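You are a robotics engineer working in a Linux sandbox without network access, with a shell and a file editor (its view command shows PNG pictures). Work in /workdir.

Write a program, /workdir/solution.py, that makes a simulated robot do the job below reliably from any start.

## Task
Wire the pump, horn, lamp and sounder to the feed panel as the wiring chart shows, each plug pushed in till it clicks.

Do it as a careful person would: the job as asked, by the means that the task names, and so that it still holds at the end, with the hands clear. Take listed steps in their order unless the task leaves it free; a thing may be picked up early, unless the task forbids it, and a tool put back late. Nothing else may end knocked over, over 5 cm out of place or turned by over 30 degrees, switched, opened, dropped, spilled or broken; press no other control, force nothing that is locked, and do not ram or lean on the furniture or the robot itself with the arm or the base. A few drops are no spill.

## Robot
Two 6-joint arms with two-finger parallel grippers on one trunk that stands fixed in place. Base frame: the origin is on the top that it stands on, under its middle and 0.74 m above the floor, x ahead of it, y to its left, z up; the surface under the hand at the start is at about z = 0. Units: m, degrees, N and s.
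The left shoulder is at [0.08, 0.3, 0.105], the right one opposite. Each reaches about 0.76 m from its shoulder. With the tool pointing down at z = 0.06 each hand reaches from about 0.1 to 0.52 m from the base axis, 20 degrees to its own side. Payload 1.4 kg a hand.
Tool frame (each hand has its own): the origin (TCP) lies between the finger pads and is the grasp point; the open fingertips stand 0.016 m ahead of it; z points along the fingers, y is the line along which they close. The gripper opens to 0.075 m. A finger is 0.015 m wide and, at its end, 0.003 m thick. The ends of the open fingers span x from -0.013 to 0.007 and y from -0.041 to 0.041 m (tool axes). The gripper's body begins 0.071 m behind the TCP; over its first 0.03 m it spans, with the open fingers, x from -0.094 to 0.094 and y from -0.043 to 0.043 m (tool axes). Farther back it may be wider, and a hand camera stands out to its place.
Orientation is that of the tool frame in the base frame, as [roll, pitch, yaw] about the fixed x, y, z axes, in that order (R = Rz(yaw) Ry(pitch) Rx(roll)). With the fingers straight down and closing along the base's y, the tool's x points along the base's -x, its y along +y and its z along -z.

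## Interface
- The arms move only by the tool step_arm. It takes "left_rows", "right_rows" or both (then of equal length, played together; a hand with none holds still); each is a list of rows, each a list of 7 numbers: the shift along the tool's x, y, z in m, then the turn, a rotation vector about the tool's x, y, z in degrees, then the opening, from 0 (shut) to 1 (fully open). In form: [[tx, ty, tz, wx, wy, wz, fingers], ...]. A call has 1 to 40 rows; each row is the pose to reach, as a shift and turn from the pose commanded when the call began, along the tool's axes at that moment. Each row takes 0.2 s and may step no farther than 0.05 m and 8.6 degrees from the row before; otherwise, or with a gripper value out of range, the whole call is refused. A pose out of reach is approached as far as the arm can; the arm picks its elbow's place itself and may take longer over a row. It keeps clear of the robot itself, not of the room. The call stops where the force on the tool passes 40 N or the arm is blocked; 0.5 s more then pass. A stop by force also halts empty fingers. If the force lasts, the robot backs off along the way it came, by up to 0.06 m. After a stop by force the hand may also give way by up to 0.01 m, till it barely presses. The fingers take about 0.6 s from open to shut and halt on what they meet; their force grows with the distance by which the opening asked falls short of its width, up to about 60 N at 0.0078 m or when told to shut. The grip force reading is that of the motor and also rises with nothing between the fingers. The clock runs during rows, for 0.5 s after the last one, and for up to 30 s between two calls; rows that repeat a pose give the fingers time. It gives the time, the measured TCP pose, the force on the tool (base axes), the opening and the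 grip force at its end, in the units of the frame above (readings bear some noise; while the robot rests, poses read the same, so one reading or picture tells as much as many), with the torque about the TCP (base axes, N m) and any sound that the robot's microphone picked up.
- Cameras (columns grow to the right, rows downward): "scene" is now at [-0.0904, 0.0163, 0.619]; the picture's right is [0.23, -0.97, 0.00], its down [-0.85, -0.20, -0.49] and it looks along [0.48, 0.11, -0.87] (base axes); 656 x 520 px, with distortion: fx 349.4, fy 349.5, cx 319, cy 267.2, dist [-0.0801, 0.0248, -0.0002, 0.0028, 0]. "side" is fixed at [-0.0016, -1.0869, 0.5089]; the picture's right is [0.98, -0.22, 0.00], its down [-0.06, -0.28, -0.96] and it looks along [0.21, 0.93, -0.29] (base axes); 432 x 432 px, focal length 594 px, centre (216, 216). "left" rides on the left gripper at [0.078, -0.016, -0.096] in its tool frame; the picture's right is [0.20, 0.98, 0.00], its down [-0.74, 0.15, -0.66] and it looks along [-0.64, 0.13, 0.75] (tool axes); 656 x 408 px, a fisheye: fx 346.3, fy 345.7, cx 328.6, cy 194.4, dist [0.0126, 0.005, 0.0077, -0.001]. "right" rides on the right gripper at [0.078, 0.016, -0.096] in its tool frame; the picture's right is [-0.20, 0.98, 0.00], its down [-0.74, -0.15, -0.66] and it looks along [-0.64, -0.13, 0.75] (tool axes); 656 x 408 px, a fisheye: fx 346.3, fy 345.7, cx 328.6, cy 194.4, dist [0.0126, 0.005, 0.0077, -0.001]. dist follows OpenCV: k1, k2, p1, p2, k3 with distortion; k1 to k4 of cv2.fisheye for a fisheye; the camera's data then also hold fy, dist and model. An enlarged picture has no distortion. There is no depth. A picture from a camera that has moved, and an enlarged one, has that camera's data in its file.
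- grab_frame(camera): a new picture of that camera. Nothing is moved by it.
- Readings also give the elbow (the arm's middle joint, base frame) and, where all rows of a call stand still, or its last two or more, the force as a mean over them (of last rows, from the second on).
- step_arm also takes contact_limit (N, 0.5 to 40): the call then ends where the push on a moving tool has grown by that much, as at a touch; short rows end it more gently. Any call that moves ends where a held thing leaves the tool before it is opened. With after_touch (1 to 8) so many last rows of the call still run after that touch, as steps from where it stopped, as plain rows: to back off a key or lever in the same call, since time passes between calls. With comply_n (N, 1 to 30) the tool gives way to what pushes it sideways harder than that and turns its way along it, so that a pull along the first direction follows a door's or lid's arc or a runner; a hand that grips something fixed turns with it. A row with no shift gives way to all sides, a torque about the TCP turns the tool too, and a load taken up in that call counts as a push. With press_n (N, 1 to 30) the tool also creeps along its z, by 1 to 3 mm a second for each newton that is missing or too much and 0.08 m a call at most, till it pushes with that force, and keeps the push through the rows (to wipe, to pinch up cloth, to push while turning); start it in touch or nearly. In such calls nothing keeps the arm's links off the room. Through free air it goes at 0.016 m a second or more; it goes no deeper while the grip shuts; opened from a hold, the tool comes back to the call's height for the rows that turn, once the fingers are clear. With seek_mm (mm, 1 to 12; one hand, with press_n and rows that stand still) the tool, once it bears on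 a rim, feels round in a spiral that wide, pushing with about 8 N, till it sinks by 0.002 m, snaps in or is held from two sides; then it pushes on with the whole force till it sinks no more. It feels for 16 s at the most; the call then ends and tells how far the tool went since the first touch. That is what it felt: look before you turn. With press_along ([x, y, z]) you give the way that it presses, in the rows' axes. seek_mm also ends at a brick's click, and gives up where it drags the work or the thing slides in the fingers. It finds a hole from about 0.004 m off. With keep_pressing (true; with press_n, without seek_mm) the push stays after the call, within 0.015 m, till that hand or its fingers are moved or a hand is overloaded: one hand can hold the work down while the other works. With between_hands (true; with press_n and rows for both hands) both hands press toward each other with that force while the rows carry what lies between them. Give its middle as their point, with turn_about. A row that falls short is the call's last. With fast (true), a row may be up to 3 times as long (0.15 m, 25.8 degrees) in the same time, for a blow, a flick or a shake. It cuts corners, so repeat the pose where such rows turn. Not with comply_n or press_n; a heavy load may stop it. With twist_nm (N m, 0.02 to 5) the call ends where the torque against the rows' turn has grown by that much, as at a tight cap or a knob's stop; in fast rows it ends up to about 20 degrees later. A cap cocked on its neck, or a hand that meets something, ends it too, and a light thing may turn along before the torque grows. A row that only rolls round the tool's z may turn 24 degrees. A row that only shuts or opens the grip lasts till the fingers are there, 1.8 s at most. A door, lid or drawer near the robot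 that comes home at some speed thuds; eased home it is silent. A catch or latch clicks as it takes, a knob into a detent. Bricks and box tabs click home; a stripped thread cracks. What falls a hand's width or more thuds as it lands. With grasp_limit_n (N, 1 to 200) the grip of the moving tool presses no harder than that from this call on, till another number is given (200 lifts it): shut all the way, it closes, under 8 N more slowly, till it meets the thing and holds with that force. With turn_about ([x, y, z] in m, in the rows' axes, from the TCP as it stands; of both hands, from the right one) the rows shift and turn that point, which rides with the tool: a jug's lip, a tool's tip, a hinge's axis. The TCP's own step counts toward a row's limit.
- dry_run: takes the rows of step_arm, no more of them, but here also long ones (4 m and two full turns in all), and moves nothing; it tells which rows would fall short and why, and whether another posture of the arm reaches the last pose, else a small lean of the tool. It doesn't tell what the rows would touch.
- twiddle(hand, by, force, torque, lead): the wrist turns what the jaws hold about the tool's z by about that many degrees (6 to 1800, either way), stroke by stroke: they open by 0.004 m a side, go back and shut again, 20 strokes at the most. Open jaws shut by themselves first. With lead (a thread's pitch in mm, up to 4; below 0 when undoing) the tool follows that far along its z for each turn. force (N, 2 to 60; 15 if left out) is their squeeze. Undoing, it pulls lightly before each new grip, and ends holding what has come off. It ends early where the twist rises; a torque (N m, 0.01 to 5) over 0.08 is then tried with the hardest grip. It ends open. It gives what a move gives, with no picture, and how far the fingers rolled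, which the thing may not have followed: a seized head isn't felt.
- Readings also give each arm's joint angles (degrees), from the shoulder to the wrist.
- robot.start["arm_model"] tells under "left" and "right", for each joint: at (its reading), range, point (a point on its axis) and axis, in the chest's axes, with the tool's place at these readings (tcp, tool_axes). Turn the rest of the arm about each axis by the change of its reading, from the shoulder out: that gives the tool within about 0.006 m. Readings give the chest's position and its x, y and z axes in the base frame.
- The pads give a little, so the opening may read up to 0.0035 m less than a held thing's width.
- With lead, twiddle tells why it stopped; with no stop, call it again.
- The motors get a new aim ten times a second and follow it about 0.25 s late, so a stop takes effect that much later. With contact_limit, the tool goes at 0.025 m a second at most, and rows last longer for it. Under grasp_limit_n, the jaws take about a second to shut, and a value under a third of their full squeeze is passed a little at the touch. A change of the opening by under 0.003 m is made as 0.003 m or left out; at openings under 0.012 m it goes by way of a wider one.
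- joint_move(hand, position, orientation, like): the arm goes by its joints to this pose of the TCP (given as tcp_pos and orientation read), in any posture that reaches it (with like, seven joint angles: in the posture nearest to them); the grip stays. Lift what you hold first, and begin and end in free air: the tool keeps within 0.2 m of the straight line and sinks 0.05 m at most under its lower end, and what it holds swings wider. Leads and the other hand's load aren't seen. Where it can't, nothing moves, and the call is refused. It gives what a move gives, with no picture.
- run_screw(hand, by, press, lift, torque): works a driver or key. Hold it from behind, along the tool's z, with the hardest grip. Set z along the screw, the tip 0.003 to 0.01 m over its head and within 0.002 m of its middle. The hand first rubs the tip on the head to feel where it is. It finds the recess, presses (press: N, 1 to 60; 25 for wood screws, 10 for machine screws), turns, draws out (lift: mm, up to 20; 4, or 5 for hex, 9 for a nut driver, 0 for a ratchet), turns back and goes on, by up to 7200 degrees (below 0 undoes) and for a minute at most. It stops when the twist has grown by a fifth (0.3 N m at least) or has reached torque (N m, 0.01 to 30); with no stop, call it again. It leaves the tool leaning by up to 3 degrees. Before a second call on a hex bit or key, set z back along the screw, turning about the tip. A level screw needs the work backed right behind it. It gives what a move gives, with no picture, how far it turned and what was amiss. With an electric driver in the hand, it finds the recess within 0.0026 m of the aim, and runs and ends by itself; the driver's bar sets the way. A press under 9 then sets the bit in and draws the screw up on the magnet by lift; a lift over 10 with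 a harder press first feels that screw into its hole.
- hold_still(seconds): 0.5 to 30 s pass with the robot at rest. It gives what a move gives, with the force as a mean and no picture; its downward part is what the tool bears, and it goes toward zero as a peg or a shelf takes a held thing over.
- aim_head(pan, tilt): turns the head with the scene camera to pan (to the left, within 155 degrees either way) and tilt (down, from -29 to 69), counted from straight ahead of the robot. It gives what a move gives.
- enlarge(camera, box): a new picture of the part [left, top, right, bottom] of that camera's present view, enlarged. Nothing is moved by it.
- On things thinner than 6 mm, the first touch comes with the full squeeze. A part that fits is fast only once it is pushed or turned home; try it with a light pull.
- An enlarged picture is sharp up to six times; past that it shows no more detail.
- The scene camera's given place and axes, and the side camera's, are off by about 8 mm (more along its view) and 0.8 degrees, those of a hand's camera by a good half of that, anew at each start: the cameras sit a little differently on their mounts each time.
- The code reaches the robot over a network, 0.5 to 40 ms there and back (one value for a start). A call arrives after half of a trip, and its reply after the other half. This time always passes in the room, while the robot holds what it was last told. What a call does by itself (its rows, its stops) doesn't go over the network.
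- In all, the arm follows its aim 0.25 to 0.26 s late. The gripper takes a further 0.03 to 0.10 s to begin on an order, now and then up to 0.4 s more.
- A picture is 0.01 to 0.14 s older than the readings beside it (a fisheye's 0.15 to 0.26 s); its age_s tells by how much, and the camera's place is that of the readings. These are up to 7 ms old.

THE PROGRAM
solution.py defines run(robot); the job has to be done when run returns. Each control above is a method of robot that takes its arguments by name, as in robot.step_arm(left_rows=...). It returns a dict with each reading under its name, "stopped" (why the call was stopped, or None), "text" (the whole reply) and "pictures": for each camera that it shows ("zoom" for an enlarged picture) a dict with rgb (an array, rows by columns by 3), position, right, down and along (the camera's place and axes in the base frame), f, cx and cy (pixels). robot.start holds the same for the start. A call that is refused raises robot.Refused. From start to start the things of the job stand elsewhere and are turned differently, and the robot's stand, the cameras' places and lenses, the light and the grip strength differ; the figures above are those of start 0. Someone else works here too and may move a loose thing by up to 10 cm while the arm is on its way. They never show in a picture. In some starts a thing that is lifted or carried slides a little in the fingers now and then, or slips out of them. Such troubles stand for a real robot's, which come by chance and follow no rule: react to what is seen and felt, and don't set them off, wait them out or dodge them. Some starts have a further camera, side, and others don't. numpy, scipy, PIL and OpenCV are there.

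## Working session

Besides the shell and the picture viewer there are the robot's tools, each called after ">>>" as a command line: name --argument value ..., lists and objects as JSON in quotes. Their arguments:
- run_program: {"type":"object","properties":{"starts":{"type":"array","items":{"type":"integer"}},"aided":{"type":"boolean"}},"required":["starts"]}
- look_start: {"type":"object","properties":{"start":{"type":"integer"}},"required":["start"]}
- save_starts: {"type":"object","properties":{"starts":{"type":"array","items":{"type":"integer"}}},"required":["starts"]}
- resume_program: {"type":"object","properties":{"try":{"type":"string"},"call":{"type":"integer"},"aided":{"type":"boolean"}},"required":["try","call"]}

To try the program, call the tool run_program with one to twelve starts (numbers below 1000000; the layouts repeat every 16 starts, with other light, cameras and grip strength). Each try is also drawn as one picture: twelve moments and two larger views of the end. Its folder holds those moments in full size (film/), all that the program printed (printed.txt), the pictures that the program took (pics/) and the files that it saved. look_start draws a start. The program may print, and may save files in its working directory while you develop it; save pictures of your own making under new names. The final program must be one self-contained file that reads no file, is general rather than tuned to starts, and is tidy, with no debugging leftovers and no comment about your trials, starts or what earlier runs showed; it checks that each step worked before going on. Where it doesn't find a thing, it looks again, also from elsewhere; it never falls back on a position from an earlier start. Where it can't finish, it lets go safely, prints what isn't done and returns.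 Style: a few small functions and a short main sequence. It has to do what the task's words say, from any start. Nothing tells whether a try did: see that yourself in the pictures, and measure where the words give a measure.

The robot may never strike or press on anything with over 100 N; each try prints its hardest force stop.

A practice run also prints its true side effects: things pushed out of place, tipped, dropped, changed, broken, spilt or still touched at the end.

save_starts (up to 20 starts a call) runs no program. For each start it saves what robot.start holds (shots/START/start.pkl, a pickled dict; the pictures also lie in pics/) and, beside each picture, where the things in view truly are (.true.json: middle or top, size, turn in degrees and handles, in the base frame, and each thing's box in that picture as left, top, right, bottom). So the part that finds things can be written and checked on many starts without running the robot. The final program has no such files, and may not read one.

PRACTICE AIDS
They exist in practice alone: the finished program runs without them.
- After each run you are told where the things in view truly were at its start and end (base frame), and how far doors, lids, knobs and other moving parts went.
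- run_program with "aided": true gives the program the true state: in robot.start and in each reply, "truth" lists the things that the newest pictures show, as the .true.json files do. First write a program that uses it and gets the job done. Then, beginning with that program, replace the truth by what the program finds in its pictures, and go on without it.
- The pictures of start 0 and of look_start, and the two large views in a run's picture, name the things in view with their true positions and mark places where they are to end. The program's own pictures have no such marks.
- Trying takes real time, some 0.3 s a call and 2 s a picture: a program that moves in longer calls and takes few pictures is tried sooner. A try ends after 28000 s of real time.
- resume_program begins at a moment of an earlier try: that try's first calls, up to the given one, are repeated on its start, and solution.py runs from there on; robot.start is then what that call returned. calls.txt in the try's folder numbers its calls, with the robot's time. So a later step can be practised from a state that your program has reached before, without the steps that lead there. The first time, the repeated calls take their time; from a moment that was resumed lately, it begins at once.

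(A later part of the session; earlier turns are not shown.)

>>> resume_program --try "017_start3" --call 88

```text
start 3: the program ran to its end; ended at 161 s after 87 calls; force stops 0; side effects: none; picture: runs/022_start3/film.png
truly, at the start (base frame, m): orange lead middle [0.29, -0.145, 0.004]; orange plug middle [0.25, 0.089, 0.007], turned 24.0 degrees; orange plug middle [0.261, -0.385, 0.007], turned 168.0 degrees; grey lead middle [0.188, -0.131, 0.003]; grey plug middle [0.219, 0.112, 0.008], turned -7.0 degrees; grey plug middle [0.157, -0.374, 0.008], turned 173.0 degrees; brown lead middle [0.36, 0.059, 0.003]; brown plug middle [0.358, 0.303, 0.008], turned 0.0 degrees; brown plug middle [0.362, -0.186, 0.008], turned -180.0 degrees; purple lead middle [0.244, -0.063, 0.004]; purple plug middle [0.229, 0.182, 0.007], turned 3.0 degrees; purple plug middle [0.264, -0.307, 0.007], turned -176.0 degrees; yellow fuse middle [0.41, -0.465, 0.022], turned -90.0 degrees; red fuse middle [0.41, -0.505, 0.022], turned -90.0 degrees; blue fuse middle [0.41, -0.545, 0.022], turned -90.0 degrees; fuse rack middle [0.41, -0.545, 0.011], turned 0.0 degrees
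truly, at the end (base frame, m): orange lead middle [0.29, -0.146, 0.004]; orange plug middle [0.25, 0.089, 0.007], turned 24.0 degrees; orange plug middle [0.261, -0.385, 0.007], turned 168.0 degrees; grey lead middle [0.188, -0.131, 0.003]; grey plug middle [0.219, 0.112, 0.008], turned -7.0 degrees; grey plug middle [0.157, -0.374, 0.008], turned 173.0 degrees; brown lead middle [0.284, 0.106, 0.004]; brown plug middle [0.337, 0.311, 0.007], turned -54.0 degrees; brown plug middle [0.355, -0.121, 0.007], turned -162.0 degrees; purple lead middle [0.244, -0.063, 0.004]; purple plug middle [0.229, 0.182, 0.007], turned 3.0 degrees; purple plug middle [0.264, -0.307, 0.007], turned -176.0 degrees; white rocker switch middle [0.24, -0.615, 0.017], turned -98.0 degrees; blue rocker switch middle [0.24, -0.557, 0.017], turned -94.0 degrees; wiring chart middle [0.639, -0.03, 0.133], turned -90.0 degrees; yellow rocker switch middle [0.24, -0.499, 0.017], turned -90.0 degrees
```

```bash
cd /workdir && d=$(ls -d runs/* | tail -1); echo $d; cut -c1-300 $d/dev.txt
```

```text
runs/022_start3
-90 15  -0.38:X(j4) -0.30:X(j4) -0.25:X(j4) -0.20:X(j4) -0.17:X(j4) -0.14:0.04 -0.10:0.05 -0.05:0.06 0.00:0.07 0.05:0.07 0.10:0.05 0.15:0.14
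-90 35  -0.38:X(the arm) -0.30:X(the arm) -0.25:0.13 -0.20:0.12 -0.17:0.08 -0.14:0.06 -0.10:0.06 -0.05:0.07 0.00:0.07 0.05:0.11 0.10:0.13 0.15:0.13
90 15  0.36:0.15 0.39:0.13 0.42:0.11 0.45:0.10
90 35  0.36:0.16 0.39:0.15 0.42:0.13 0.45:0.10
-60 15  0.15:0.18 0.18:0.20 0.21:0.20 0.25:0.19
-60 35  0.15:0.20 0.18:0.21 0.21:0.20 0.25:0.19
20 15  0.10:0.03(j6) 0.15:0.04 0.18:0.11 0.21:0.13 0.25:0.15 0.36:0.23 0.39:0.23 0.42:0.20
20 35  0.10:0.15 0.15:0.10(j6) 0.18:0.13 0.21:0.14 0.25:0.21 0.36:0.25 0.39:0.24 0.42:0.23
0.33 28  0:0.265 20:0.260 30:0.250 40:0.235 50:0.205 -30:0.265 -50:0.250
0.33 35  0:0.270 20:0.270 30:0.265 40:0.255 50:0.245 -30:0.270 -50:0.255
0.28 28  0:0.260 -20:0.240 -30:0.210 -40:ok -50:0.235 30:0.265 50:0.260
0.28 35  0:0.270 -20:0.255 -30:0.235 -40:0.250 -50:0.250 30:0.270 50:0.265
```

```bash
cd /workdir; cat mk.sh; wc -l src/*.py; cat src/0_head.py src/1_view.py src/2_arm.py
```

```text
#!/bin/bash
# ./mk.sh [extra.py] : src/*.py (+ a dev file that overrides run) -> solution.py ; always also -> prog.py for offline tests
cat src/*.py > prog.py
cat prog.py $1 > solution.py
   69 src/0_head.py
   65 src/1_view.py
  140 src/2_arm.py
  137 src/3_find.py
   73 src/4_job.py
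  153 src/5_fit.py
  233 src/6_plan.py
  194 src/7_act.py
   42 src/8_main.py
 1106 total
"""Wire the devices to the feed panel as the wiring chart shows.

The head camera reads the chart and surveys the bench. One plug at a time is then picked up and pushed
into its socket, both under the hand's own camera, since the arms' readings alone are too coarse.
Lengths are in metres; angles are in degrees, except joint angles, which are in radians.
"""
import itertools
from collections import Counter
from contextlib import suppress
from dataclasses import dataclass, replace
from functools import cache

import cv2
import numpy as np
from scipy.optimize import least_squares, linear_sum_assignment
from scipy.spatial.transform import Rotation

AHEAD, LEFT, UP = np.eye(3)
RANDOM = np.random.default_rng(0)

# Sizes of the parts. A plug is placed by the rear end of its body.
BODY_RADIUS, BODY_LENGTH, PIN_LENGTH = 0.0074, 0.030, 0.009
FACE_RADIUS, SHOULDERS = 0.0059, (0.002, 0.0284)
RELIEF_RADII, RELIEF_LENGTH = (0.00445, 0.003), 0.011
CABLE_RADIUS, LEAD_REACH = 0.0022, 0.38
RING_RADIUS, HOLE_RADIUS, SOCKET_HEIGHT = 0.00975, 0.0034, 0.035
BLOCK_TOP, FEED_TOP, FEED_PITCH = 0.055, 0.075, 0.048

# Each colour as (log red/green, log blue/green), measured against the bench's wood.
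COLOURS = {"orange": (0.43, -0.68), "grey": (-0.15, 0.21), "brown": (0.28, -0.14), "purple": (0.36, 0.97)}

# The arm. TIP is the corner of the fingertips that comes lowest when the tool is tilted.
TIP = np.array([0.007, 0.0, 0.016])
FULL_GAP = 0.075
STIFFNESS = np.array([400, 400, 400, 10.5, 10.5, 10.5])
PARKED = np.radians([-100, 15, 70, 60, 90, 0])
READY = np.radians([0, -40, 115, 70, 90, 0])
RAISED = np.radians([0, -45, 120, 35, 90, 0])

# The grip for plugging in: tilted so that the fingers clear the blocks, near the rear end of the body.
TILT, GRIP_ALONG, GRIP_DEPTH = 35, 0.0055, 0.0045
OPEN_GAP, GRIPPED_GAP, HOVER = 0.026, 0.0135, 0.1


class Trouble(Exception):
    """A step did not work out."""


def unit(vector):
    return vector / np.linalg.norm(vector, axis=-1, keepdims=True)


def length(vector):
    return np.linalg.norm(vector, axis=-1)


def turn(axis, degrees):
    return cv2.Rodrigues(np.radians(degrees) * axis)[0]


def bearing(vector):
    return np.degrees(np.arctan2(vector[1], vector[0]))


def tool_axes(heading, tilt=TILT, roll=0):
    """The tool pointing down and `tilt` toward `heading`, then rolled about that heading."""
    return turn(UP, heading) @ turn(AHEAD, roll) @ turn(LEFT, 180 - tilt)


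# ---------------------------------------------------------------- pictures

class View:
    """An enlarged (and so undistorted) picture together with its camera."""

    def __init__(self, picture):
        self.rgb = picture["rgb"]
        self.eye = np.array(picture["position"])
        self.axes = camera_axes(picture)
        self.focal = picture["f"]
        self.middle = np.array([picture["cx"], picture["cy"]])

    def pixels(self, points):
        local = (points - self.eye) @ self.axes
        return local[..., :2] / np.maximum(local[..., 2:], 0.01) * self.focal + self.middle

    def rays(self, pixels):
        flat = (pixels - self.middle) / self.focal
        return unit(flat @ self.axes[:, :2].T + self.axes[:, 2])

    def at_height(self, pixels, height):
        rays = self.rays(pixels)
        return self.eye + rays * (height - self.eye[2]) / rays[..., 2:]

    def sample(self, image, points):
        """The values of an image where a grid of points in space appears in it; 0 outside."""
        return cv2.remap(image, self.pixels(points).astype(np.float32), None, cv2.INTER_LINEAR)


def camera_axes(picture):
    return np.column_stack([picture[key] for key in ("right", "down", "along")])


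def enlarge(robot, camera, frame, local):
    """Enlarge the part of a camera's frame that holds these points, given in the camera's axes."""
    lens = np.array([[frame["f"], 0, frame["cx"]], [0, frame.get("fy", frame["f"]), frame["cy"]], [0, 0, 1]])
    project = cv2.fisheye.projectPoints if frame.get("model") == "fisheye" else cv2.projectPoints
    pixels = project(local[:, None], np.zeros(3), np.zeros(3), lens, np.array(frame.get("dist", [0.0] * 5)))[0][:, 0]
    size = np.array(frame["rgb"].shape[1::-1])
    low = np.clip(pixels.min(0), 0, size - 60)
    high = np.clip(pixels.max(0), low + 60, size)
    return robot.enlarge(camera=camera, box=[int(v) for v in (*low, *high)])["pictures"]["zoom"]


def corners(low, high):
    return np.array(list(itertools.product(*zip(low, high))), float)


class Head:
    """The scene camera."""

    def __init__(self, robot):
        self.robot = robot
        self.aim(0)

    def aim(self, pan):
        self.robot.aim_head(pan=pan, tilt=57)
        self.frame = self.robot.grab_frame(camera="scene")["pictures"]["scene"]

    def look(self, low, high):
        """A view of the box between two corners."""
        local = (corners(low, high) - self.frame["position"]) @ camera_axes(self.frame)
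        return View(enlarge(self.robot, "scene", self.frame, local))


# ---------------------------------------------------------------- the arms

class Arm:
    """One arm with its kinematics and its camera. A pose is the place of TIP and the tool's axes."""

    def __init__(self, robot, name):
        self.robot, self.name, self.reading = robot, name, robot.start
        model, chest = robot.start["arm_model"][name], np.array(robot.start["chest axes"])
        self.moving = np.ptp(model["range"], axis=1) > 0
        self.rest = np.radians(model["at"])[self.moving]
        self.limits = np.radians(model["range"])[self.moving].T
        self.pivots = np.array(model["point"])[self.moving] @ chest + robot.start["chest position"]
        self.spindles = unit(np.array(model["axis"])[self.moving] @ chest)
        self.rest_axes = Rotation.from_matrix((np.array(model["tool_axes"]) @ chest).T).as_matrix()
        self.rest_tip = np.array(model["tcp"]) @ chest + robot.start["chest position"] + self.rest_axes @ TIP
        self.frame = robot.start["pictures"][name]
        self.eye = (self.frame["position"] - self.tip) @ self.axes
        self.eye_axes = self.axes.T @ camera_axes(self.frame)
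        self.offset, self.skew, self.heard = np.zeros(3), np.eye(3), ""
        self.opening = min(self.gap / FULL_GAP, 1)

    @property
    def joints(self):
        return np.radians(self.reading[self.name + "_joint angles"])[self.moving]

    @property
    def axes(self):
        return Rotation.from_euler("xyz", self.reading[self.name + "_orientation"], degrees=True).as_matrix()

    @property
    def true_axes(self):
        return self.skew @ self.axes

    @property
    def tip(self):
        return self.reading[self.name + "_tcp_pos"] + self.axes @ TIP

    @property
    def gap(self):
        return self.reading[self.name + "_finger_gap"]

    def forward(self, joints):
        """The pose at these joint angles, and its Jacobian."""
        axes, shift, spindles, pivots = np.eye(3), np.zeros(3), [], []
        for spindle, pivot, angle in zip(self.spindles, self.pivots, joints - self.rest):
            spindles.append(axes @ spindle)
            pivots.append(axes @ pivot + shift)
            axes = axes @ cv2.Rodrigues(spindle * angle)[0]
            shift = pivots[-1] - axes @ pivot
        tip = axes @ self.rest_tip + shift
        return tip, axes @ self.rest_axes, np.hstack([np.cross(spindles, tip - pivots), spindles]).T

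    def solve(self, tip, axes, margin=0):
        """Joint angles for a pose that stay `margin` degrees inside their limits, or None."""
        joints = self.rest.copy()
        joints[0] = np.radians(bearing(tip - 0.2 * axes[:, 2] - self.pivots[0])) * self.spindles[0, 2]
        joints[5] = np.radians((bearing(-axes[:, 0]) - np.degrees(joints[0]) * self.spindles[0, 2] + 180) % 360 - 180)
        joints[5] *= self.spindles[5, 2]
        weights = np.array([1, 1, 1, 0.2, 0.2, 0.2])
        for _ in range(30):
            at, held, jacobian = self.forward(joints)
            error = np.r_[tip - at, cv2.Rodrigues(axes @ held.T)[0][:, 0]]
            if np.abs(error).max() < 1e-4:
                room = min((joints - self.limits[0]).min(), (self.limits[1] - joints).min())
                return joints if room > np.radians(margin) else None
            scaled = jacobian * weights[:, None]
            change = np.linalg.solve(scaled.T @ scaled + 1e-4 * np.eye(6), scaled.T @ (error * weights))
            joints = np.clip(joints + change / max(1, np.abs(change).max() / 0.4), *(self.limits + [[-0.2], [0.2]]))
        return None

    def play(self, poses, start):
        """Command these poses one after the other, taking `start` as the pose commanded now."""
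        while poses:
            part, poses = poses[:40], poses[40:]
            tcp = start[0] - start[1] @ TIP
            rows = [[*((tip - axes @ TIP - tcp) @ start[1]),
                     *Rotation.from_matrix(start[1].T @ axes).as_rotvec(degrees=True), self.opening]
                    for tip, axes, *_ in part]
            self.reading = self.robot.step_arm(**{self.name + "_rows": np.array(rows).tolist()})
            self.heard += "".join(line for line in self.reading["text"].splitlines() if "heard" in line)
            if self.reading["stopped"]:
                raise Trouble(f"the {self.name} arm was stopped: {self.reading['stopped']}")
            start = part[-1]

    def swing(self, goal, straight=False, pace=0.03):
        """Turn the joints evenly to `goal`; with `straight`, the fingertips keep to a line."""
        now = self.joints
        start, end = self.forward(now), self.forward(goal)
        count = int(max(np.abs(goal - now).max() * 0.45, length(goal - now) * 0.3, length(end[0] - start[0])) / pace) + 1
        poses = []
        for share in np.linspace(0, 1, count + 1)[1:]:
            joints = now + share * (goal - now)
            for _ in range(3 * straight):
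                at, _, jacobian = self.forward(joints)
                joints[:3] += np.linalg.solve(jacobian[:3, :3], start[0] + share * (end[0] - start[0]) - at)
            poses.append(self.forward(joints))
        self.play(poses + [end] * 2, start)
        if length(self.tip - end[0]) > 0.025:
            raise Trouble(f"the {self.name} arm fell short of its aim")

    def go(self, tip, axes, pace=0.03):
        """Bring the fingertips in a straight line to a pose."""
        goal = self.solve(tip, axes)
        if goal is None:
            raise Trouble(f"a pose is out of the {self.name} arm's reach")
        self.swing(goal, True, pace)

    def shift(self, by, pace=0.02):
        """Move the commanded pose without turning it."""
        start, count = (self.tip, self.axes), int(length(by) / pace) + 1
        shares = np.minimum(np.arange(1, count + 2) / count, 1)
        self.play([(start[0] + share * by, start[1]) for share in shares], start)

    def settle(self, goal):
        """Shift until the readings put the fingertips at `goal`: the joints' friction makes them lag."""
        for gain in (1, 0.8, 0.8):
            if length(goal - self.tip) > 0.0012:
                self.shift(gain * (goal - self.tip))

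    def lower(self, most):
        """Go down by `most`, or until the hand rests lightly on something and so lags behind."""
        for height in self.tip[2] - np.arange(0.0025, most + 0.001, 0.0025):
            self.shift(-0.0025 * UP)
            if self.tip[2] > height + 0.003:
                return

    def set_gap(self, gap):
        self.opening = gap / FULL_GAP
        self.play([(self.tip, self.axes)], (self.tip, self.axes))

    def look(self, point, radius):
        """A view of everything within `radius` of a point."""
        local = ((point - self.tip) @ self.true_axes - self.eye) @ self.eye_axes
        across = unit(np.cross([0, 1, 0], local))
        square = local + radius * np.array([across, -across, np.cross(unit(local), across), np.cross(across, unit(local))])
        view = View(enlarge(self.robot, self.name, self.frame, square))
        view.eye, view.axes = self.tip + self.true_axes @ self.eye, self.skew @ view.axes
        return view
```

```bash
cd /workdir; cat src/3_find.py src/4_job.py
```

```text
# ---------------------------------------------------------------- finding things

@dataclass(eq=False)
class Socket:
    name: str
    place: np.ndarray
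    colour: str = ""
    feed: bool = False
    seated: bool = False


@dataclass(eq=False)
class Plug:
    colour: str
    rear: np.ndarray
    aim: np.ndarray
    score: float = 0.0

    @property
    def middle(self):
        return self.rear + self.aim * BODY_LENGTH / 2

    @property
    def point(self):
        return self.rear + self.aim * (BODY_LENGTH + PIN_LENGTH)


def grid(middle, across, along, half_size, step):
    """Points on a plane, as rows by columns by 3."""
    columns, rows = (np.arange(-round(half / step), round(half / step) + 1) * step for half in half_size)
    return middle + columns[None, :, None] * across + rows[:, None, None] * along


def find_rings(view, middle, half_size):
    """The middles of the white socket rings on an upright plane, the clearest first."""
    points = grid(middle, LEFT, UP, half_size, 0.0005)
    radii = length(grid(0, LEFT, UP, (0.013, 0.013), 0.0005))
    ring = np.float32((radii > HOLE_RADIUS) & (radii < RING_RADIUS))
    score = cv2.matchTemplate(np.float32(view.sample(view.rgb.min(2), points)), ring, cv2.TM_CCOEFF_NORMED)
    peaks = (score == cv2.dilate(score, np.ones((51, 51)))) & (score > 0.5)
    edge = len(ring) // 2
    return points[edge:-edge, edge:-edge][peaks][np.argsort(-score[peaks])]


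def feed_row(rings):
    """The four rings that stand evenly in a close row, from left to right."""
    for four in itertools.combinations(rings[:12], 4):
        row = np.array(sorted(four, key=lambda ring: -ring[1]))
        steps = row[:-1] - row[1:]
        if length(steps - steps.mean(0)).max() < 0.004 and length(steps.mean(0) - FEED_PITCH * LEFT) < 0.012:
            return row
    raise Trouble("the four sockets of the feed panel are not in view")


def colour_masks(view):
    """Where a picture has each lead's colour, and where it is black."""
    hue, saturation, value = cv2.split(cv2.cvtColor(view.rgb, cv2.COLOR_RGB2HSV))
    wood = (hue > 8) & (hue < 30) & (saturation > 20) & (saturation < 130) & (value > 80)
    if wood.mean() < 0.05:
        raise Trouble("the bench is not in view")
    smooth = cv2.GaussianBlur(np.float32(view.rgb), (0, 0), 0.7) + 4
    logs = np.log(smooth / np.median(smooth[wood], 0))
    red, blue = logs[..., 0] - logs[..., 1], logs[..., 2] - logs[..., 1]
    dark = logs.max(2) < -0.6
    masks = {
        "orange": (red > 0.15) & (blue < -0.25) & (red < -1.2 * blue) & (logs[..., 0] > -0.45),
        "brown": (red > 0.13) & (blue > -0.45) & (blue < 0.2) & (red > -1.1 * blue) & (logs.mean(2) < 0.05),
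        "purple": (red > 0) & (blue > 0.4),
        "grey": (red < -0.06) & (blue > 0.11) & (blue < 0.45) & ~dark,
        "black": dark,
    }
    return {name: np.float32(mask) for name, mask in masks.items()}


def on_plugs(view, rears, aims, pattern):
    """Lay a pattern of points (along the plug, across it, toward the camera) on many plug poses."""
    across = unit(np.cross(view.eye - rears, aims))
    return rears[:, None] + pattern @ np.stack([aims, across, np.cross(aims, across)], 1)


def spots(along, across, out=0.0):
    """A pattern of points from millimetres along and across a plug."""
    return np.array([(a, b, out) for a in along for b in across]) / 1000


def find_plugs(view, masks, colour, height):
    """The plugs of a colour that lie at about this height, the best first: body, black relief, cable."""
    own, black = masks[colour], masks["black"] * (1 - masks[colour])
    scale = view.focal / length(view.at_height(np.array(own.shape[::-1]) / 2, height) - view.eye)

    def round_about(mask, size):
        return cv2.blur(mask, (int(size * scale) | 1,) * 2)

    def share(mask, pattern):
        return view.sample(mask, on_plugs(view, middles - aim * BODY_LENGTH / 2, aim, pattern)).mean(1)

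    likely = (round_about(own, 0.008) > 0.6) & (round_about(own, 0.04) < 0.55) & (round_about(black, 0.045) > 0.005)
    step = max(1, round(0.0015 * scale))
    middles = view.at_height(np.argwhere(likely[::step, ::step])[:30000, ::-1] * step, height)
    if not len(middles):
        return []
    best, aims = np.zeros(len(middles)), np.zeros((len(middles), 3))
    for heading in np.arange(0, 360, 7.5):
        aim = np.tile(turn(UP, heading) @ AHEAD, (len(middles), 1))
        body = share(own, spots(range(2, 27, 4), (-5.5, -3, 0, 3, 5.5), 3))
        beside = share(own, np.r_[spots(range(2, 27, 4), (-11, 11)), spots((-8, -14, -20), (-8, 8)), spots((32, 35), (-6, 6), 7)])
        relief = share(black, spots((-2, -4.5, -7, -9.5), (-2, 0, 2), 2))
        bare = 1 - share(black, spots(range(-18, 27, 6), (-13, 13)))
        cable = np.minimum(2 * share(own, spots((-15, -17, -19), (-2, 0, 2))), 1)
        score = (body - 1.5 * beside) * np.sqrt(relief * bare * (0.4 + 0.6 * cable))
        aims[score > best] = aim[score > best]
        best = np.maximum(best, score)
    plugs = []
    for index in np.argsort(-best)[:np.sum(best > 0.4)]:
        if all(length(middles[index] - plug.middle) > 0.02 for plug in plugs):
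            plugs.append(Plug(colour, middles[index] - aims[index] * BODY_LENGTH / 2, aims[index], best[index]))
    return plugs


def find_cable(view, masks, colour, height):
    """Short stretches of a lead's cable, each given like a plug whose rear end lies there."""
    places = view.at_height(np.argwhere(masks[colour][::2, ::2])[:, ::-1] * 2, height)
    places = places[RANDOM.permutation(len(places))[:5000]]
    if not len(places):
        return []
    aims, scores = np.array([turn(UP, heading) @ AHEAD for heading in range(0, 180, 6)]), []
    for aim in aims:
        on, off = (view.sample(masks[colour], on_plugs(view, places, np.tile(aim, (len(places), 1)), pattern)).mean(1)
                   for pattern in (spots(range(-15, 16, 3), (-1, 0, 1)), spots(range(-15, 16, 3), (-6, 6))))
        scores.append(on - 2 * off)
    best, aims, stretches = np.max(scores, 0), aims[np.argmax(scores, 0)], []
    for index in np.argsort(-best)[:np.sum(best > 0.6)]:
        if all(length(places[index] - stretch.rear) > 0.015 for stretch in stretches):
            stretches.append(Plug(colour, places[index], aims[index], best[index]))
    return stretches


# ---------------------------------------------------------------- reading the job

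def word_shape(brightness):
    """The word on a white field, cut out and stretched to one size, so that two words can be compared."""
    white = np.percentile(brightness, 90)
    _, labels, stats, _ = cv2.connectedComponentsWithStats(np.uint8(brightness > 0.75 * white), connectivity=4)
    field = np.zeros(brightness.shape, np.uint8)
    outline = cv2.convexHull(np.argwhere(labels == 1 + stats[1:, 4].argmax())[:, ::-1].astype(np.int32))
    field = cv2.erode(cv2.fillConvexPoly(field, outline, 1), np.ones((3, 3)))
    _, labels, stats, _ = cv2.connectedComponentsWithStats(field * (brightness < 0.6 * white))
    letters = 1 + np.flatnonzero(stats[1:, 3] > 0.7 * stats[1:, 3].max(initial=0))
    if not len(letters):
        raise Trouble("a label cannot be read")
    left, top, width, height = cv2.boundingRect(np.uint8(np.isin(labels, letters)))
    word = cv2.GaussianBlur(cv2.resize(np.float32(brightness[top:top + height, left:left + width]), (64, 20)), (0, 0), 1)
    return unit((word - word.mean()).ravel())


def pair_off(costs):
    return linear_sum_assignment(costs)[1]


def read_chart(view, middle):
    """The chart's rows from the top down: the colour of each lead and the shape of its device's name."""
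    lean = unit(UP + 0.35 * AHEAD)
    rgb = view.sample(view.rgb, grid(middle + 0.16 * AHEAD + 0.15 * UP, -LEFT, -lean, (0.32, 0.16), 0.0004))
    brightness = cv2.GaussianBlur(rgb.min(2), (0, 0), 1)
    paper = brightness > 0.85 * cv2.dilate(brightness, np.ones((25, 25)))
    _, _, stats, _ = cv2.connectedComponentsWithStats(np.uint8(paper), connectivity=4)
    boxes = [box for box in stats[1:, :4] if 200 < box[2] < 400 and 2.5 < box[2] / box[3] < 6]
    boxes = [box for box in boxes if sum((abs(box - other)[[0, 2, 3]] < (40, 25, 12)).all() for other in boxes) > 2]
    if len(boxes) != len(COLOURS):
        raise Trouble("the chart cannot be read")
    tints, words = [], []
    for left, top, width, height in sorted(boxes, key=lambda box: box[1]):
        row, column = int(top + 0.75 * height), int(left - 0.1 * width)
        tint = np.log(rgb[row - 4:row + 5, column - 4:column + 5].mean((0, 1)) + 4)
        tints.append(tint[[0, 2]] - tint[1])
        words.append(word_shape(brightness[top:top + height, left:left + width]))
    known = np.array(list(COLOURS.values()))
    names = np.array(list(COLOURS))[pair_off(length((tints - np.mean(tints, 0))[:, None] - (known - known.mean(0))))]
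    return names.tolist(), np.array(words)


def rings_on_bench(view, middle, half_width, half_height):
    found = find_rings(view, middle, (half_width, half_height))
    return view.at_height(view.pixels(found), SOCKET_HEIGHT)


def read_job(head):
    """All the sockets, each with the colour of the lead that belongs in it."""
    wide = head.look((0.25, -0.35, 0), (0.55, 0.35, 0.08))
    feeds = feed_row(rings_on_bench(wide, np.array([0.4, 0, SOCKET_HEIGHT]), 0.35, 0.14))
    middle = feeds.mean(0)
    colours, words = read_chart(head.look(middle + (0.1, -0.28, 0), middle + (0.22, 0.28, 0.25)), middle)
    devices, labels = [], []
    for side in (1, -1):
        centre = middle + side * 0.27 * LEFT
        view = head.look(centre - (0.03, 0.17, 0.03), centre + (0.05, 0.17, 0.05))
        for ring in rings_on_bench(view, centre, 0.17, 0.025)[:2]:
            top = grid(ring + (0.011, 0, BLOCK_TOP - SOCKET_HEIGHT), -LEFT, -AHEAD, (0.03, 0.016), 0.0003)
            devices.append(ring)
            labels.append(word_shape(view.sample(view.rgb.min(2), top)))
    if len(devices) != len(words):
        raise Trouble("not every device's socket is in view")
    likeness = words @ np.array(labels).T
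    sockets = []
    for row, (colour, device) in enumerate(zip(colours, pair_off(-likeness))):
        sockets.append(Socket(f"feed {row + 1}", feeds[row], colour, feed=True))
        sockets.append(Socket(f"the device of row {row + 1}", devices[device], colour))
    return sockets
```

```bash
cd /workdir; cat src/5_fit.py src/6_plan.py
```

```text
# ---------------------------------------------------------------- measuring from close by

def search(score, size):
    """The point near 0, in units of its uncertainty, that scores best in ever sharper pictures."""
    trials = RANDOM.normal(size=(2000, size))
    for blur in np.repeat((0.0008, 0.0004, 0.0002, 0.0001), 4):
        values = score(trials, blur) - 0.004 * (trials ** 2).sum(1)
        best = trials[np.argsort(-values)[:40]]
        scatter = RANDOM.multivariate_normal(np.zeros(size), 0.5 * np.cov(best.T) + (50 * blur) ** 2 * np.eye(size), 440)
        trials = np.r_[best, np.tile(best, (11, 1)) + scatter]
    return best[:10].mean(0), values.max()


def slopes(image, sigma):
    """How much each channel steps up across an edge, to the right and downward."""
    sigma = max(sigma, 0.8)
    smooth = cv2.GaussianBlur(np.float32(image), (0, 0), sigma)
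    right, down = (np.atleast_3d(cv2.Sobel(smooth, -1, *order, scale=0.31 * sigma)) for order in ((1, 0), (0, 1)))
    nearby = cv2.dilate(np.sqrt((right ** 2 + down ** 2).sum(2)), np.ones((int(3 * sigma) | 1,) * 2))
    return np.array([right, down]) / (nearby[..., None] + 20)


def edge_steps(view, slope, strokes):
    """The steps in a picture across and along short strokes in space; two points in a row make a stroke."""
    pixels = np.float32(view.pixels(strokes))
    along = unit(pixels[:, 1::2] - pixels[:, ::2])[..., None]
    right, down = (np.atleast_3d(cv2.remap(part, (pixels[:, 1::2] + pixels[:, ::2]) / 2, None, cv2.INTER_LINEAR))
                   for part in slope)
    return right * along[:, :, 1] - down * along[:, :, 0], right * along[:, :, 0] + down * along[:, :, 1]


def arc(along, radius, angles):
    """Strokes round a plug's axis; angle 0 faces the camera."""
    ends = np.radians(np.add.outer(angles, (-3, 3)).ravel())
    return np.c_[np.full(len(ends), along), radius * np.sin(ends), radius * np.cos(ends)]


def flanks(alongs, radii, angle):
    """Strokes down both sides of a cylinder or cone."""
    shares = np.add.outer(np.linspace(0.15, 0.85, 6), (-0.02, 0.02)).ravel()
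    along, radius = np.interp(shares, (0, 1), alongs), np.interp(shares, (0, 1), radii)
    return np.concatenate([np.c_[along, radius * np.sin(side), radius * np.cos(side)] for side in np.radians((angle, -angle))])


def plug_outline(view, plug):
    """The strokes of a plug's outline as a camera behind it sees it."""
    behind = (plug.rear - view.eye) @ plug.aim
    aside = length(np.cross(plug.rear - view.eye, plug.aim))
    taper = (RELIEF_RADII[0] - RELIEF_RADII[1]) / RELIEF_LENGTH
    body, relief = np.degrees(np.arccos(np.clip(np.array([BODY_RADIUS, RELIEF_RADII[0] - taper * behind]) / aside, -1, 1)))
    return np.concatenate([
        arc(SHOULDERS[1], BODY_RADIUS, range(-60, 61, 6)), flanks(SHOULDERS, (BODY_RADIUS, BODY_RADIUS), body),
        arc(SHOULDERS[0], BODY_RADIUS, np.r_[-125:-84:8, 85:126:8]), arc(0, FACE_RADIUS, range(-108, 109, 12)),
        arc(0, RELIEF_RADII[0], range(-100, 101, 10)), flanks((0, -RELIEF_LENGTH), RELIEF_RADII, relief),
        arc(-RELIEF_LENGTH, RELIEF_RADII[1], range(-75, 76, 15)), arc(-RELIEF_LENGTH, CABLE_RADIUS, range(-75, 76, 15))])


def fit_plug(view, guess, shifts, sway):
    """Fit a plug's outline near a guess. `shifts` and `sway` are how far its place and aim may be off."""
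    outline, mask = plug_outline(view, guess), colour_masks(view)[guess.colour]
    inside = np.r_[spots(range(2, 27, 6), (-5.5, -4, 4, 5.5), 3), arc(SHOULDERS[1], BODY_RADIUS - 0.0008, range(-50, 51, 20))]
    outside = np.r_[spots(range(2, 27, 6), (-9, 9)), arc(SHOULDERS[1], BODY_RADIUS + 0.0012, range(-50, 51, 10))]
    scale = view.focal / length(guess.rear - view.eye)
    slope = cache(lambda blur: slopes(view.rgb, blur * scale))

    def poses(trials):
        return guess.rear + trials[:, :3] @ shifts, unit(guess.aim + trials[:, 3:] @ sway)

    def score(trials, blur):
        across, along = edge_steps(view, slope(blur), on_plugs(view, *poses(trials), outline))
        return np.maximum(length(across) - length(along), 0).mean(1)

    best, value = search(score, 5)
    rears, aims = poses(best[None])
    return Plug(guess.colour, rears[0], aims[0], value)


def fit_ring(view, guess, across, deep):
    """The middle of a socket's ring, which may be partly hidden, and how much of its outline was seen."""
    outline = np.r_[arc(0, RING_RADIUS, np.arange(0, 360, 6)), arc(0, HOLE_RADIUS, np.arange(0, 360, 12))[::-1]]
    shifts = np.array([deep * unit(guess - view.eye), across * LEFT, across * UP])
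    scale = view.focal / length(guess - view.eye)
    slope = cache(lambda blur: slopes(view.rgb.min(2), blur * scale))

    def score(trials, blur):
        steps, along = edge_steps(view, slope(blur), (guess + trials @ shifts)[:, None] + outline)
        return np.maximum(steps - abs(along), 0).mean((1, 2))

    best, value = search(score, 3)
    return guess + best @ shifts, value


def find_skew(view):
    """The small turn of a camera that makes the edges of the panel and the blocks level or upright."""
    ends = cv2.createLineSegmentDetector().detect(cv2.cvtColor(view.rgb, cv2.COLOR_RGB2GRAY))[0].reshape(-1, 2, 2)
    ends = ends[length(ends[:, 0] - ends[:, 1]) > 20]
    weights = np.minimum(length(ends[:, 0] - ends[:, 1]), 120)
    normals = unit(np.cross(view.rays(ends[:, 0]), view.rays(ends[:, 1])))

    def score(trials, blur):
        askew = abs(Rotation.from_rotvec(0.04 * trials).as_matrix()[:, 1:] @ normals.T).min(1)
        return 2 * np.exp(-(askew / (20 * blur)) ** 2) @ weights / weights.sum()

    return Rotation.from_rotvec(0.04 * search(score, 3)[0]).as_matrix()


def find_fingertips(view, axes):
    """The pixels of the two fingertips, seen dark against the wall."""
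    brightness = cv2.GaussianBlur(view.rgb.max(2), (0, 0), 1)
    dark = np.uint8(brightness < 0.6 * np.median(brightness[:len(brightness) // 3]))
    _, labels, stats, _ = cv2.connectedComponentsWithStats(cv2.morphologyEx(dark, cv2.MORPH_OPEN, np.ones((3, 3))))
    fingers = [index for index in np.argsort(-stats[:, 4]) if index and stats[index, [1, 3]].sum() == len(dark)][:2]
    if len(fingers) < 2:
        raise Trouble("the fingertips are not in view")
    tips = []
    for index in sorted(fingers, key=lambda index: stats[index, 0]):
        pixels = np.argwhere(labels == index)[:, ::-1]
        reach = pixels @ unit(axes[:, 2] @ view.axes[:, :2])
        tips.append(pixels[reach > reach.max() - 3].mean(0))
    return np.array(tips)


def calibrate_camera(arm):
    """Find where the hand's camera truly sits, from how it sees the fingertips."""
    arm.opening = 0.8
    for swivel in (0, -20, 20):
        arm.swing(RAISED + np.radians([swivel, 0, 0, 0, 0, 0]))
        view = arm.look(arm.tip, 0.05)
        tips = arm.tip + np.outer((-1, 1), arm.axes[:, 1]) * (arm.gap / 2 + 0.0015)
        with suppress(Trouble):
            seen = find_fingertips(view, arm.axes)
            fit = least_squares(lambda error: (view.pixels(tips - arm.axes @ error) - seen).ravel(), np.zeros(3))
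            if abs(fit.fun).max() < 6 and length(fit.x) < 0.025:
                arm.eye += fit.x
                return
    raise Trouble(f"the {arm.name} camera does not find the fingertips")


def calibrate_reach(arm, sockets):
    """Find how the arm's own coordinates differ from the head camera's, from the feed panel's sockets."""
    middle = np.mean([socket.place for socket in sockets if socket.feed], 0)
    side = np.sign(arm.pivots[0, 1])
    for back, aside in ((0.11, 0.05), (0.09, 0.09), (0.12, 0.02)):
        with suppress(Trouble):
            arm.go(middle + (-back, side * aside, 0.095), tool_axes(0, 30))
            view = arm.look(middle, 0.13)
            row = feed_row(find_rings(view, middle, (0.14, 0.06)))
            scale = 3 * FEED_PITCH / length(row[0] - row[-1])
            arm.offset = view.eye + scale * (row.mean(0) - view.eye) - middle
            return
    raise Trouble(f"the {arm.name} camera does not find the feed panel")


# ---------------------------------------------------------------- planning

class Bench:
    """One survey: the loose plugs, the cables and the fixed obstacles."""

    def __init__(self, head, arms, sockets):
        self.sockets, self.views = sockets, []
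        self.middle = np.mean([socket.place for socket in sockets if socket.feed], 0)
        for y in self.middle[1] + np.array([0.26, -0.26]):
            self.add(head.look((0.03, y - 0.31, 0), (self.middle[0] + 0.04, y + 0.31, 0.06)))
        for socket in sockets:
            socket.seated = socket.seated and self.shows_plug(socket)
        self.boxes = obstacles(sockets, self.middle)
        self.plugs = {colour: self.loose_plugs(colour) for colour in COLOURS}
        if any(len(self.plugs[colour]) < len(self.empty_sockets(colour)) for colour in COLOURS):
            self.look_again(arms)

    def add(self, view):
        self.views.append((view, colour_masks(view)))

    def look_again(self, arms):
        """Look for the missing plugs with the hands' cameras, to both sides of each arm."""
        for arm in arms:
            arm.skew = np.eye(3)
            arm.swing(READY)
            for roll in (-90, 90):
                arm.swing(READY + np.radians([0, 0, 0, 0, 0, roll]))
                view = arm.look((arm.tip - 0.1 * arm.axes[:, 0]) * (1, 1, 0), 0.18)
                view.eye -= arm.offset
                with suppress(Trouble):
                    self.add(view)
            arm.swing(READY)
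            arm.swing(PARKED)
        for colour in COLOURS:
            if len(self.plugs[colour]) < len(self.empty_sockets(colour)):
                self.plugs[colour] = self.loose_plugs(colour)

    def shows_plug(self, socket):
        body = grid(socket.place - AHEAD * BODY_LENGTH / 2, AHEAD, LEFT, (0.01, 0.005), 0.001)
        return max(view.sample(masks[socket.colour], body).mean() for view, masks in self.views) > 0.2

    def empty_sockets(self, colour):
        return [socket for socket in self.sockets if socket.colour == colour and not socket.seated]

    def anchors(self, colour):
        return [socket.place for socket in self.sockets if socket.colour == colour and socket.seated]

    def loose_plugs(self, colour):
        seated = [socket.place - AHEAD * BODY_LENGTH / 2 for socket in self.sockets if socket.seated]
        found = []
        for view, masks in self.views if self.empty_sockets(colour) else ():
            for plug in find_plugs(view, masks, colour, BODY_RADIUS):
                spot = view.pixels(plug.middle)
                if any(length(view.at_height(spot, SOCKET_HEIGHT) - place) < 0.012 for place in seated):
                    continue
                if plug.middle[0] > self.middle[0] + 0.015:
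                    plug = replace(plug, rear=view.at_height(view.pixels(plug.rear), BLOCK_TOP + BODY_RADIUS))
                if plug.score > 0.55 and 0 < plug.middle[0] < self.middle[0] + 0.03:
                    found.append(plug)
        plugs = []
        for plug in sorted(found, key=lambda plug: -plug.score):
            if all(length(plug.middle - other.middle) > 0.04 for other in plugs):
                plugs.append(plug)
        return plugs[:len(self.empty_sockets(colour))]

    def clutter(self, points, colour):
        """The share of these points on which a lead of another colour lies."""
        covered = [view.sample(masks[other], points) for view, masks in self.views[:2] for other in COLOURS if other != colour]
        return np.max(covered, 0).mean()

    def clearance(self, points):
        """The least distance from these points to an obstacle; negative inside one."""
        beyond = np.maximum(self.boxes[:, None, 0] - points, points - self.boxes[:, None, 1])
        return (length(np.maximum(beyond, 0)) + np.minimum(beyond.max(2), 0)).min()


def obstacles(sockets, middle):
    """Boxes, as two corners each, round the panel, the chart, the devices, the seated plugs and the robot."""
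    boxes = [middle + np.array([(0, -0.105, -0.1), (0.065, 0.105, FEED_TOP - SOCKET_HEIGHT)]),
             middle + np.array([(0.11, -0.28, -0.1), (0.25, 0.28, 0.27)]),
             [(-0.05, -0.05, -0.1), (0.045, 0.05, 0.7)]]
    boxes += [[(0.0, y - 0.045, -0.1), (0.105, y + 0.045, 0.14)] for y in (-0.3, 0.3)]
    for socket in sockets:
        if not socket.feed:
            boxes.append(socket.place + np.array([(0, -0.025, -0.1), (0.022, 0.025, BLOCK_TOP - SOCKET_HEIGHT)]))
            boxes.append(socket.place + np.array([(0.025, -0.042, -0.1), (0.1, 0.042, 0.085)]))
        if socket.seated:
            boxes.append(socket.place + np.array([(-0.06, -0.007, -0.012), (0, 0.007, 0.007)]))
    return np.array(boxes)


def hand_points(arm):
    """Points on the outside of the hand with its fingers ready to grip, from TIP in the tool's axes."""
    half = OPEN_GAP / 2
    rungs = [[(back, half + thick, z), (front, half + thick, z)] for back, front, thick, z in (
        (0.007, -0.004, 0.003, 0.016), (0.007, -0.027, 0.008, -0.01), (0.007, -0.045, 0.014, -0.029),
        (0.007, -0.09, 0.022, -0.055), (0.03, -0.094, 0.033, -0.07), (0.04, -0.094, 0.033, -0.11), (0.04, -0.04, 0.03, -0.2))]
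    side = np.concatenate([np.linspace(*np.linspace(low, high, 4, axis=1), 6).reshape(-1, 3)
                           for low, high in zip(rungs, rungs[1:])])
    return np.r_[side - TIP, side * (1, -1, 1) - TIP, arm.eye + corners([-0.014] * 3, [0.014] * 3)]


@dataclass
class Grasp:
    """How a hand takes a plug: how far along it, and how the tool is swivelled, tilted and rolled against it."""
    arm: Arm
    along: float
    swivel: float
    tilt: float
    roll: float

    def pose(self, plug):
        heading = bearing(plug.aim) + self.swivel
        depth = min(GRIP_DEPTH, BODY_RADIUS - 0.009 * np.sin(np.radians(abs(self.roll))))
        tip = plug.rear + self.along * plug.aim - depth * turn(UP, heading) @ turn(AHEAD, self.roll) @ UP
        return tip, tool_axes(heading, self.tilt, self.roll)

    def above(self, plug, height):
        """The pose from which the hand looks at the plug and comes down on it."""
        tip, axes = self.pose(plug)
        return tip + height * unit(0.6 * UP - axes[:, 2]), axes

    def cost(self, plug, bench):
        """How awkward this grasp is; infinite where it is out of reach or the hand would not fit."""
        tip, axes = self.pose(plug)
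        hand = hand_points(self.arm) @ axes.T
        room = bench.clearance(tip + hand)
        high = self.above(plug, HOVER)[0]
        if room < 0.001 or bench.clearance(high + hand) < 0.01:
            return np.inf
        if any(self.arm.solve(place + self.arm.offset, axes, 6) is None for place in (tip, high)):
            return np.inf
        forward = unit(np.cross(axes[:, 1], UP))
        under = grid(tip + 0.003 * forward, forward, np.cross(UP, forward), (0.009, OPEN_GAP / 2 + 0.004), 0.002)
        return (15 * bench.clutter(under + 0.003 * UP, plug.colour) + 200 * max(0.012 - room, 0)
                + abs(self.roll) / 15 + abs((self.swivel + 90) % 180 - 90) / 15 + abs(self.tilt - 30) / 100
                + 4 * max(length(tip - self.arm.pivots[0]) - 0.4, 0))


def socket_roll(arm, socket):
    """The least roll of the tool with which this arm can push a plug into a socket, or None."""
    for roll in (0, 10, -10):
        places = (socket.place + arm.offset + shift for shift in ((-0.015, 0, -0.007), (-0.07, 0, 0.04)))
        if all(arm.solve(place, tool_axes(0, TILT, roll), 5) is not None for place in places):
            return roll
    return None


def cheapest(grasps, plug, bench):
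    return min(((grasp.cost(plug, bench), grasp) for grasp in grasps), key=lambda pair: pair[0], default=(np.inf, None))


def plugging_grasps(arms, socket, swivels=(0, 10, -10, 20, -20), rolls=(0, 8, -8)):
    return [Grasp(arm, GRIP_ALONG, swivel, TILT, roll) for arm in arms if socket_roll(arm, socket) is not None
            for swivel in swivels for roll in rolls]


def moving_grasps(arms):
    return [Grasp(arm, along, 0, tilt, roll) for arm in arms for along in (0.011, 0.018, 0.004)
            for tilt in (10, 25, 40) for roll in (0, 12, -12, 22, -22)]


def cable_grasps(arms):
    return [Grasp(arm, 0, swivel, 20, 0) for arm in arms for swivel in (0, 180)]


def free_place(plug, grasp, socket, arms, bench):
    """A clear place near the plug where this grasp can lay it and from where it can be plugged in."""
    options = [(x, y, swing) for x in np.arange(0.16, bench.middle[0] - 0.07, 0.02)
               for y in plug.rear[1] + np.arange(-0.24, 0.25, 0.03) for swing in range(-140, 141, 20)]
    direct = plugging_grasps(arms, socket, (0,), (0,))
    for x, y, swing in sorted(options, key=lambda o: np.hypot(o[0] - plug.rear[0], o[1] - plug.rear[1]) + abs(o[2]) / 700):
        laid = replace(plug, rear=np.array([x, y, BODY_RADIUS]), aim=turn(UP, bearing(plug.aim) + swing) @ AHEAD)
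        sprung = replace(laid, aim=turn(UP, -swing / 3) @ laid.aim)
        if (length(laid.rear - plug.rear) > 0.03 and abs(y - bench.middle[1]) < 0.38
                and all(length(laid.rear - anchor) < LEAD_REACH for anchor in bench.anchors(plug.colour))
                and bench.clutter(grid(laid.middle, AHEAD, LEFT, (0.028, 0.028), 0.002), plug.colour) < 0.01
                and grasp.cost(laid, bench) < np.inf
                and all(cheapest(direct, pose, bench)[0] < 0.8 for pose in (laid, sprung))):
            return laid
    return None


def plan_plugging(bench, arms, socket, plug):
    cost, grasp = cheapest(plugging_grasps(arms, socket), plug, bench)
    return cost, plug_in, grasp, plug, socket


def plan_moving(bench, arms, socket, plug):
    cost, grasp = cheapest(moving_grasps(arms), plug, bench)
    laid = free_place(plug, grasp, socket, arms, bench) if cost < np.inf else None
    return cost if laid else np.inf, move_plug, grasp, plug, laid


def plan_pulling(bench, arms, socket, plug):
    """Take the cable near its awkward or hidden plug, and draw it away from there and into the open."""
    stretches = [stretch for view, masks in bench.views[:2] for stretch in find_cable(view, masks, socket.colour, CABLE_RADIUS)]
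    anchors = bench.anchors(socket.colour)
    other_end = (anchors + [other.rear for other in bench.plugs[socket.colour]] + [bench.middle])[0]
    spot = (plug or max(stretches, key=lambda stretch: length(stretch.rear - other_end), default=None))
    plans = [(np.inf,)]
    for stretch in stretches:
        distance, open_place = length(stretch.rear - spot.rear), np.array([bench.middle[0] - 0.15, bench.middle[1], 0])
        if 0.04 < distance < 0.25:
            pull = 0.1 * unit((unit(stretch.rear - spot.rear) + unit(open_place - stretch.rear)) * (1, 1, 0))
            laid = replace(stretch, rear=stretch.rear + pull)
            cost, grasp = cheapest(cable_grasps(arms), stretch, bench)
            slack = all(length(laid.rear - anchor) < length(stretch.rear - anchor) + 0.03 for anchor in anchors)
            if slack and grasp.cost(laid, bench) < np.inf:
                plans.append((cost + 5 * distance + 1 - stretch.score, pull_cable, grasp, stretch, laid))
    return min(plans, key=lambda plan: plan[0])


def choose_step(bench, arms, tries):
    """The easiest step to take next. Leads near the sockets go first, each with its device's end first."""
    best = (np.inf,)
    for planner, effort in ((plan_plugging, 0), (plan_moving, 1.5), (plan_pulling, 3)):
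        for colour, plugs in bench.plugs.items():
            empty = bench.empty_sockets(colour)
            if not empty or (len(plugs) < len(empty) and planner is not plan_pulling):
                continue
            plug = min(plugs, key=lambda plug: length(plug.middle - empty[-1].place)) if len(plugs) == len(empty) else None
            extra = effort + tries[colour, planner] + 8 * (bench.middle[0] - (plug.middle[0] if plug else 0))
            if extra < best[0]:
                cost, *step = planner(bench, arms, empty[-1], plug)
                if cost + extra < best[0]:
                    best = cost + extra, (colour, planner), *step
    if best[0] == np.inf:
        raise Trouble("no loose plug can be reached")
    tries[best[1]] += 1
    return best[2:]
```

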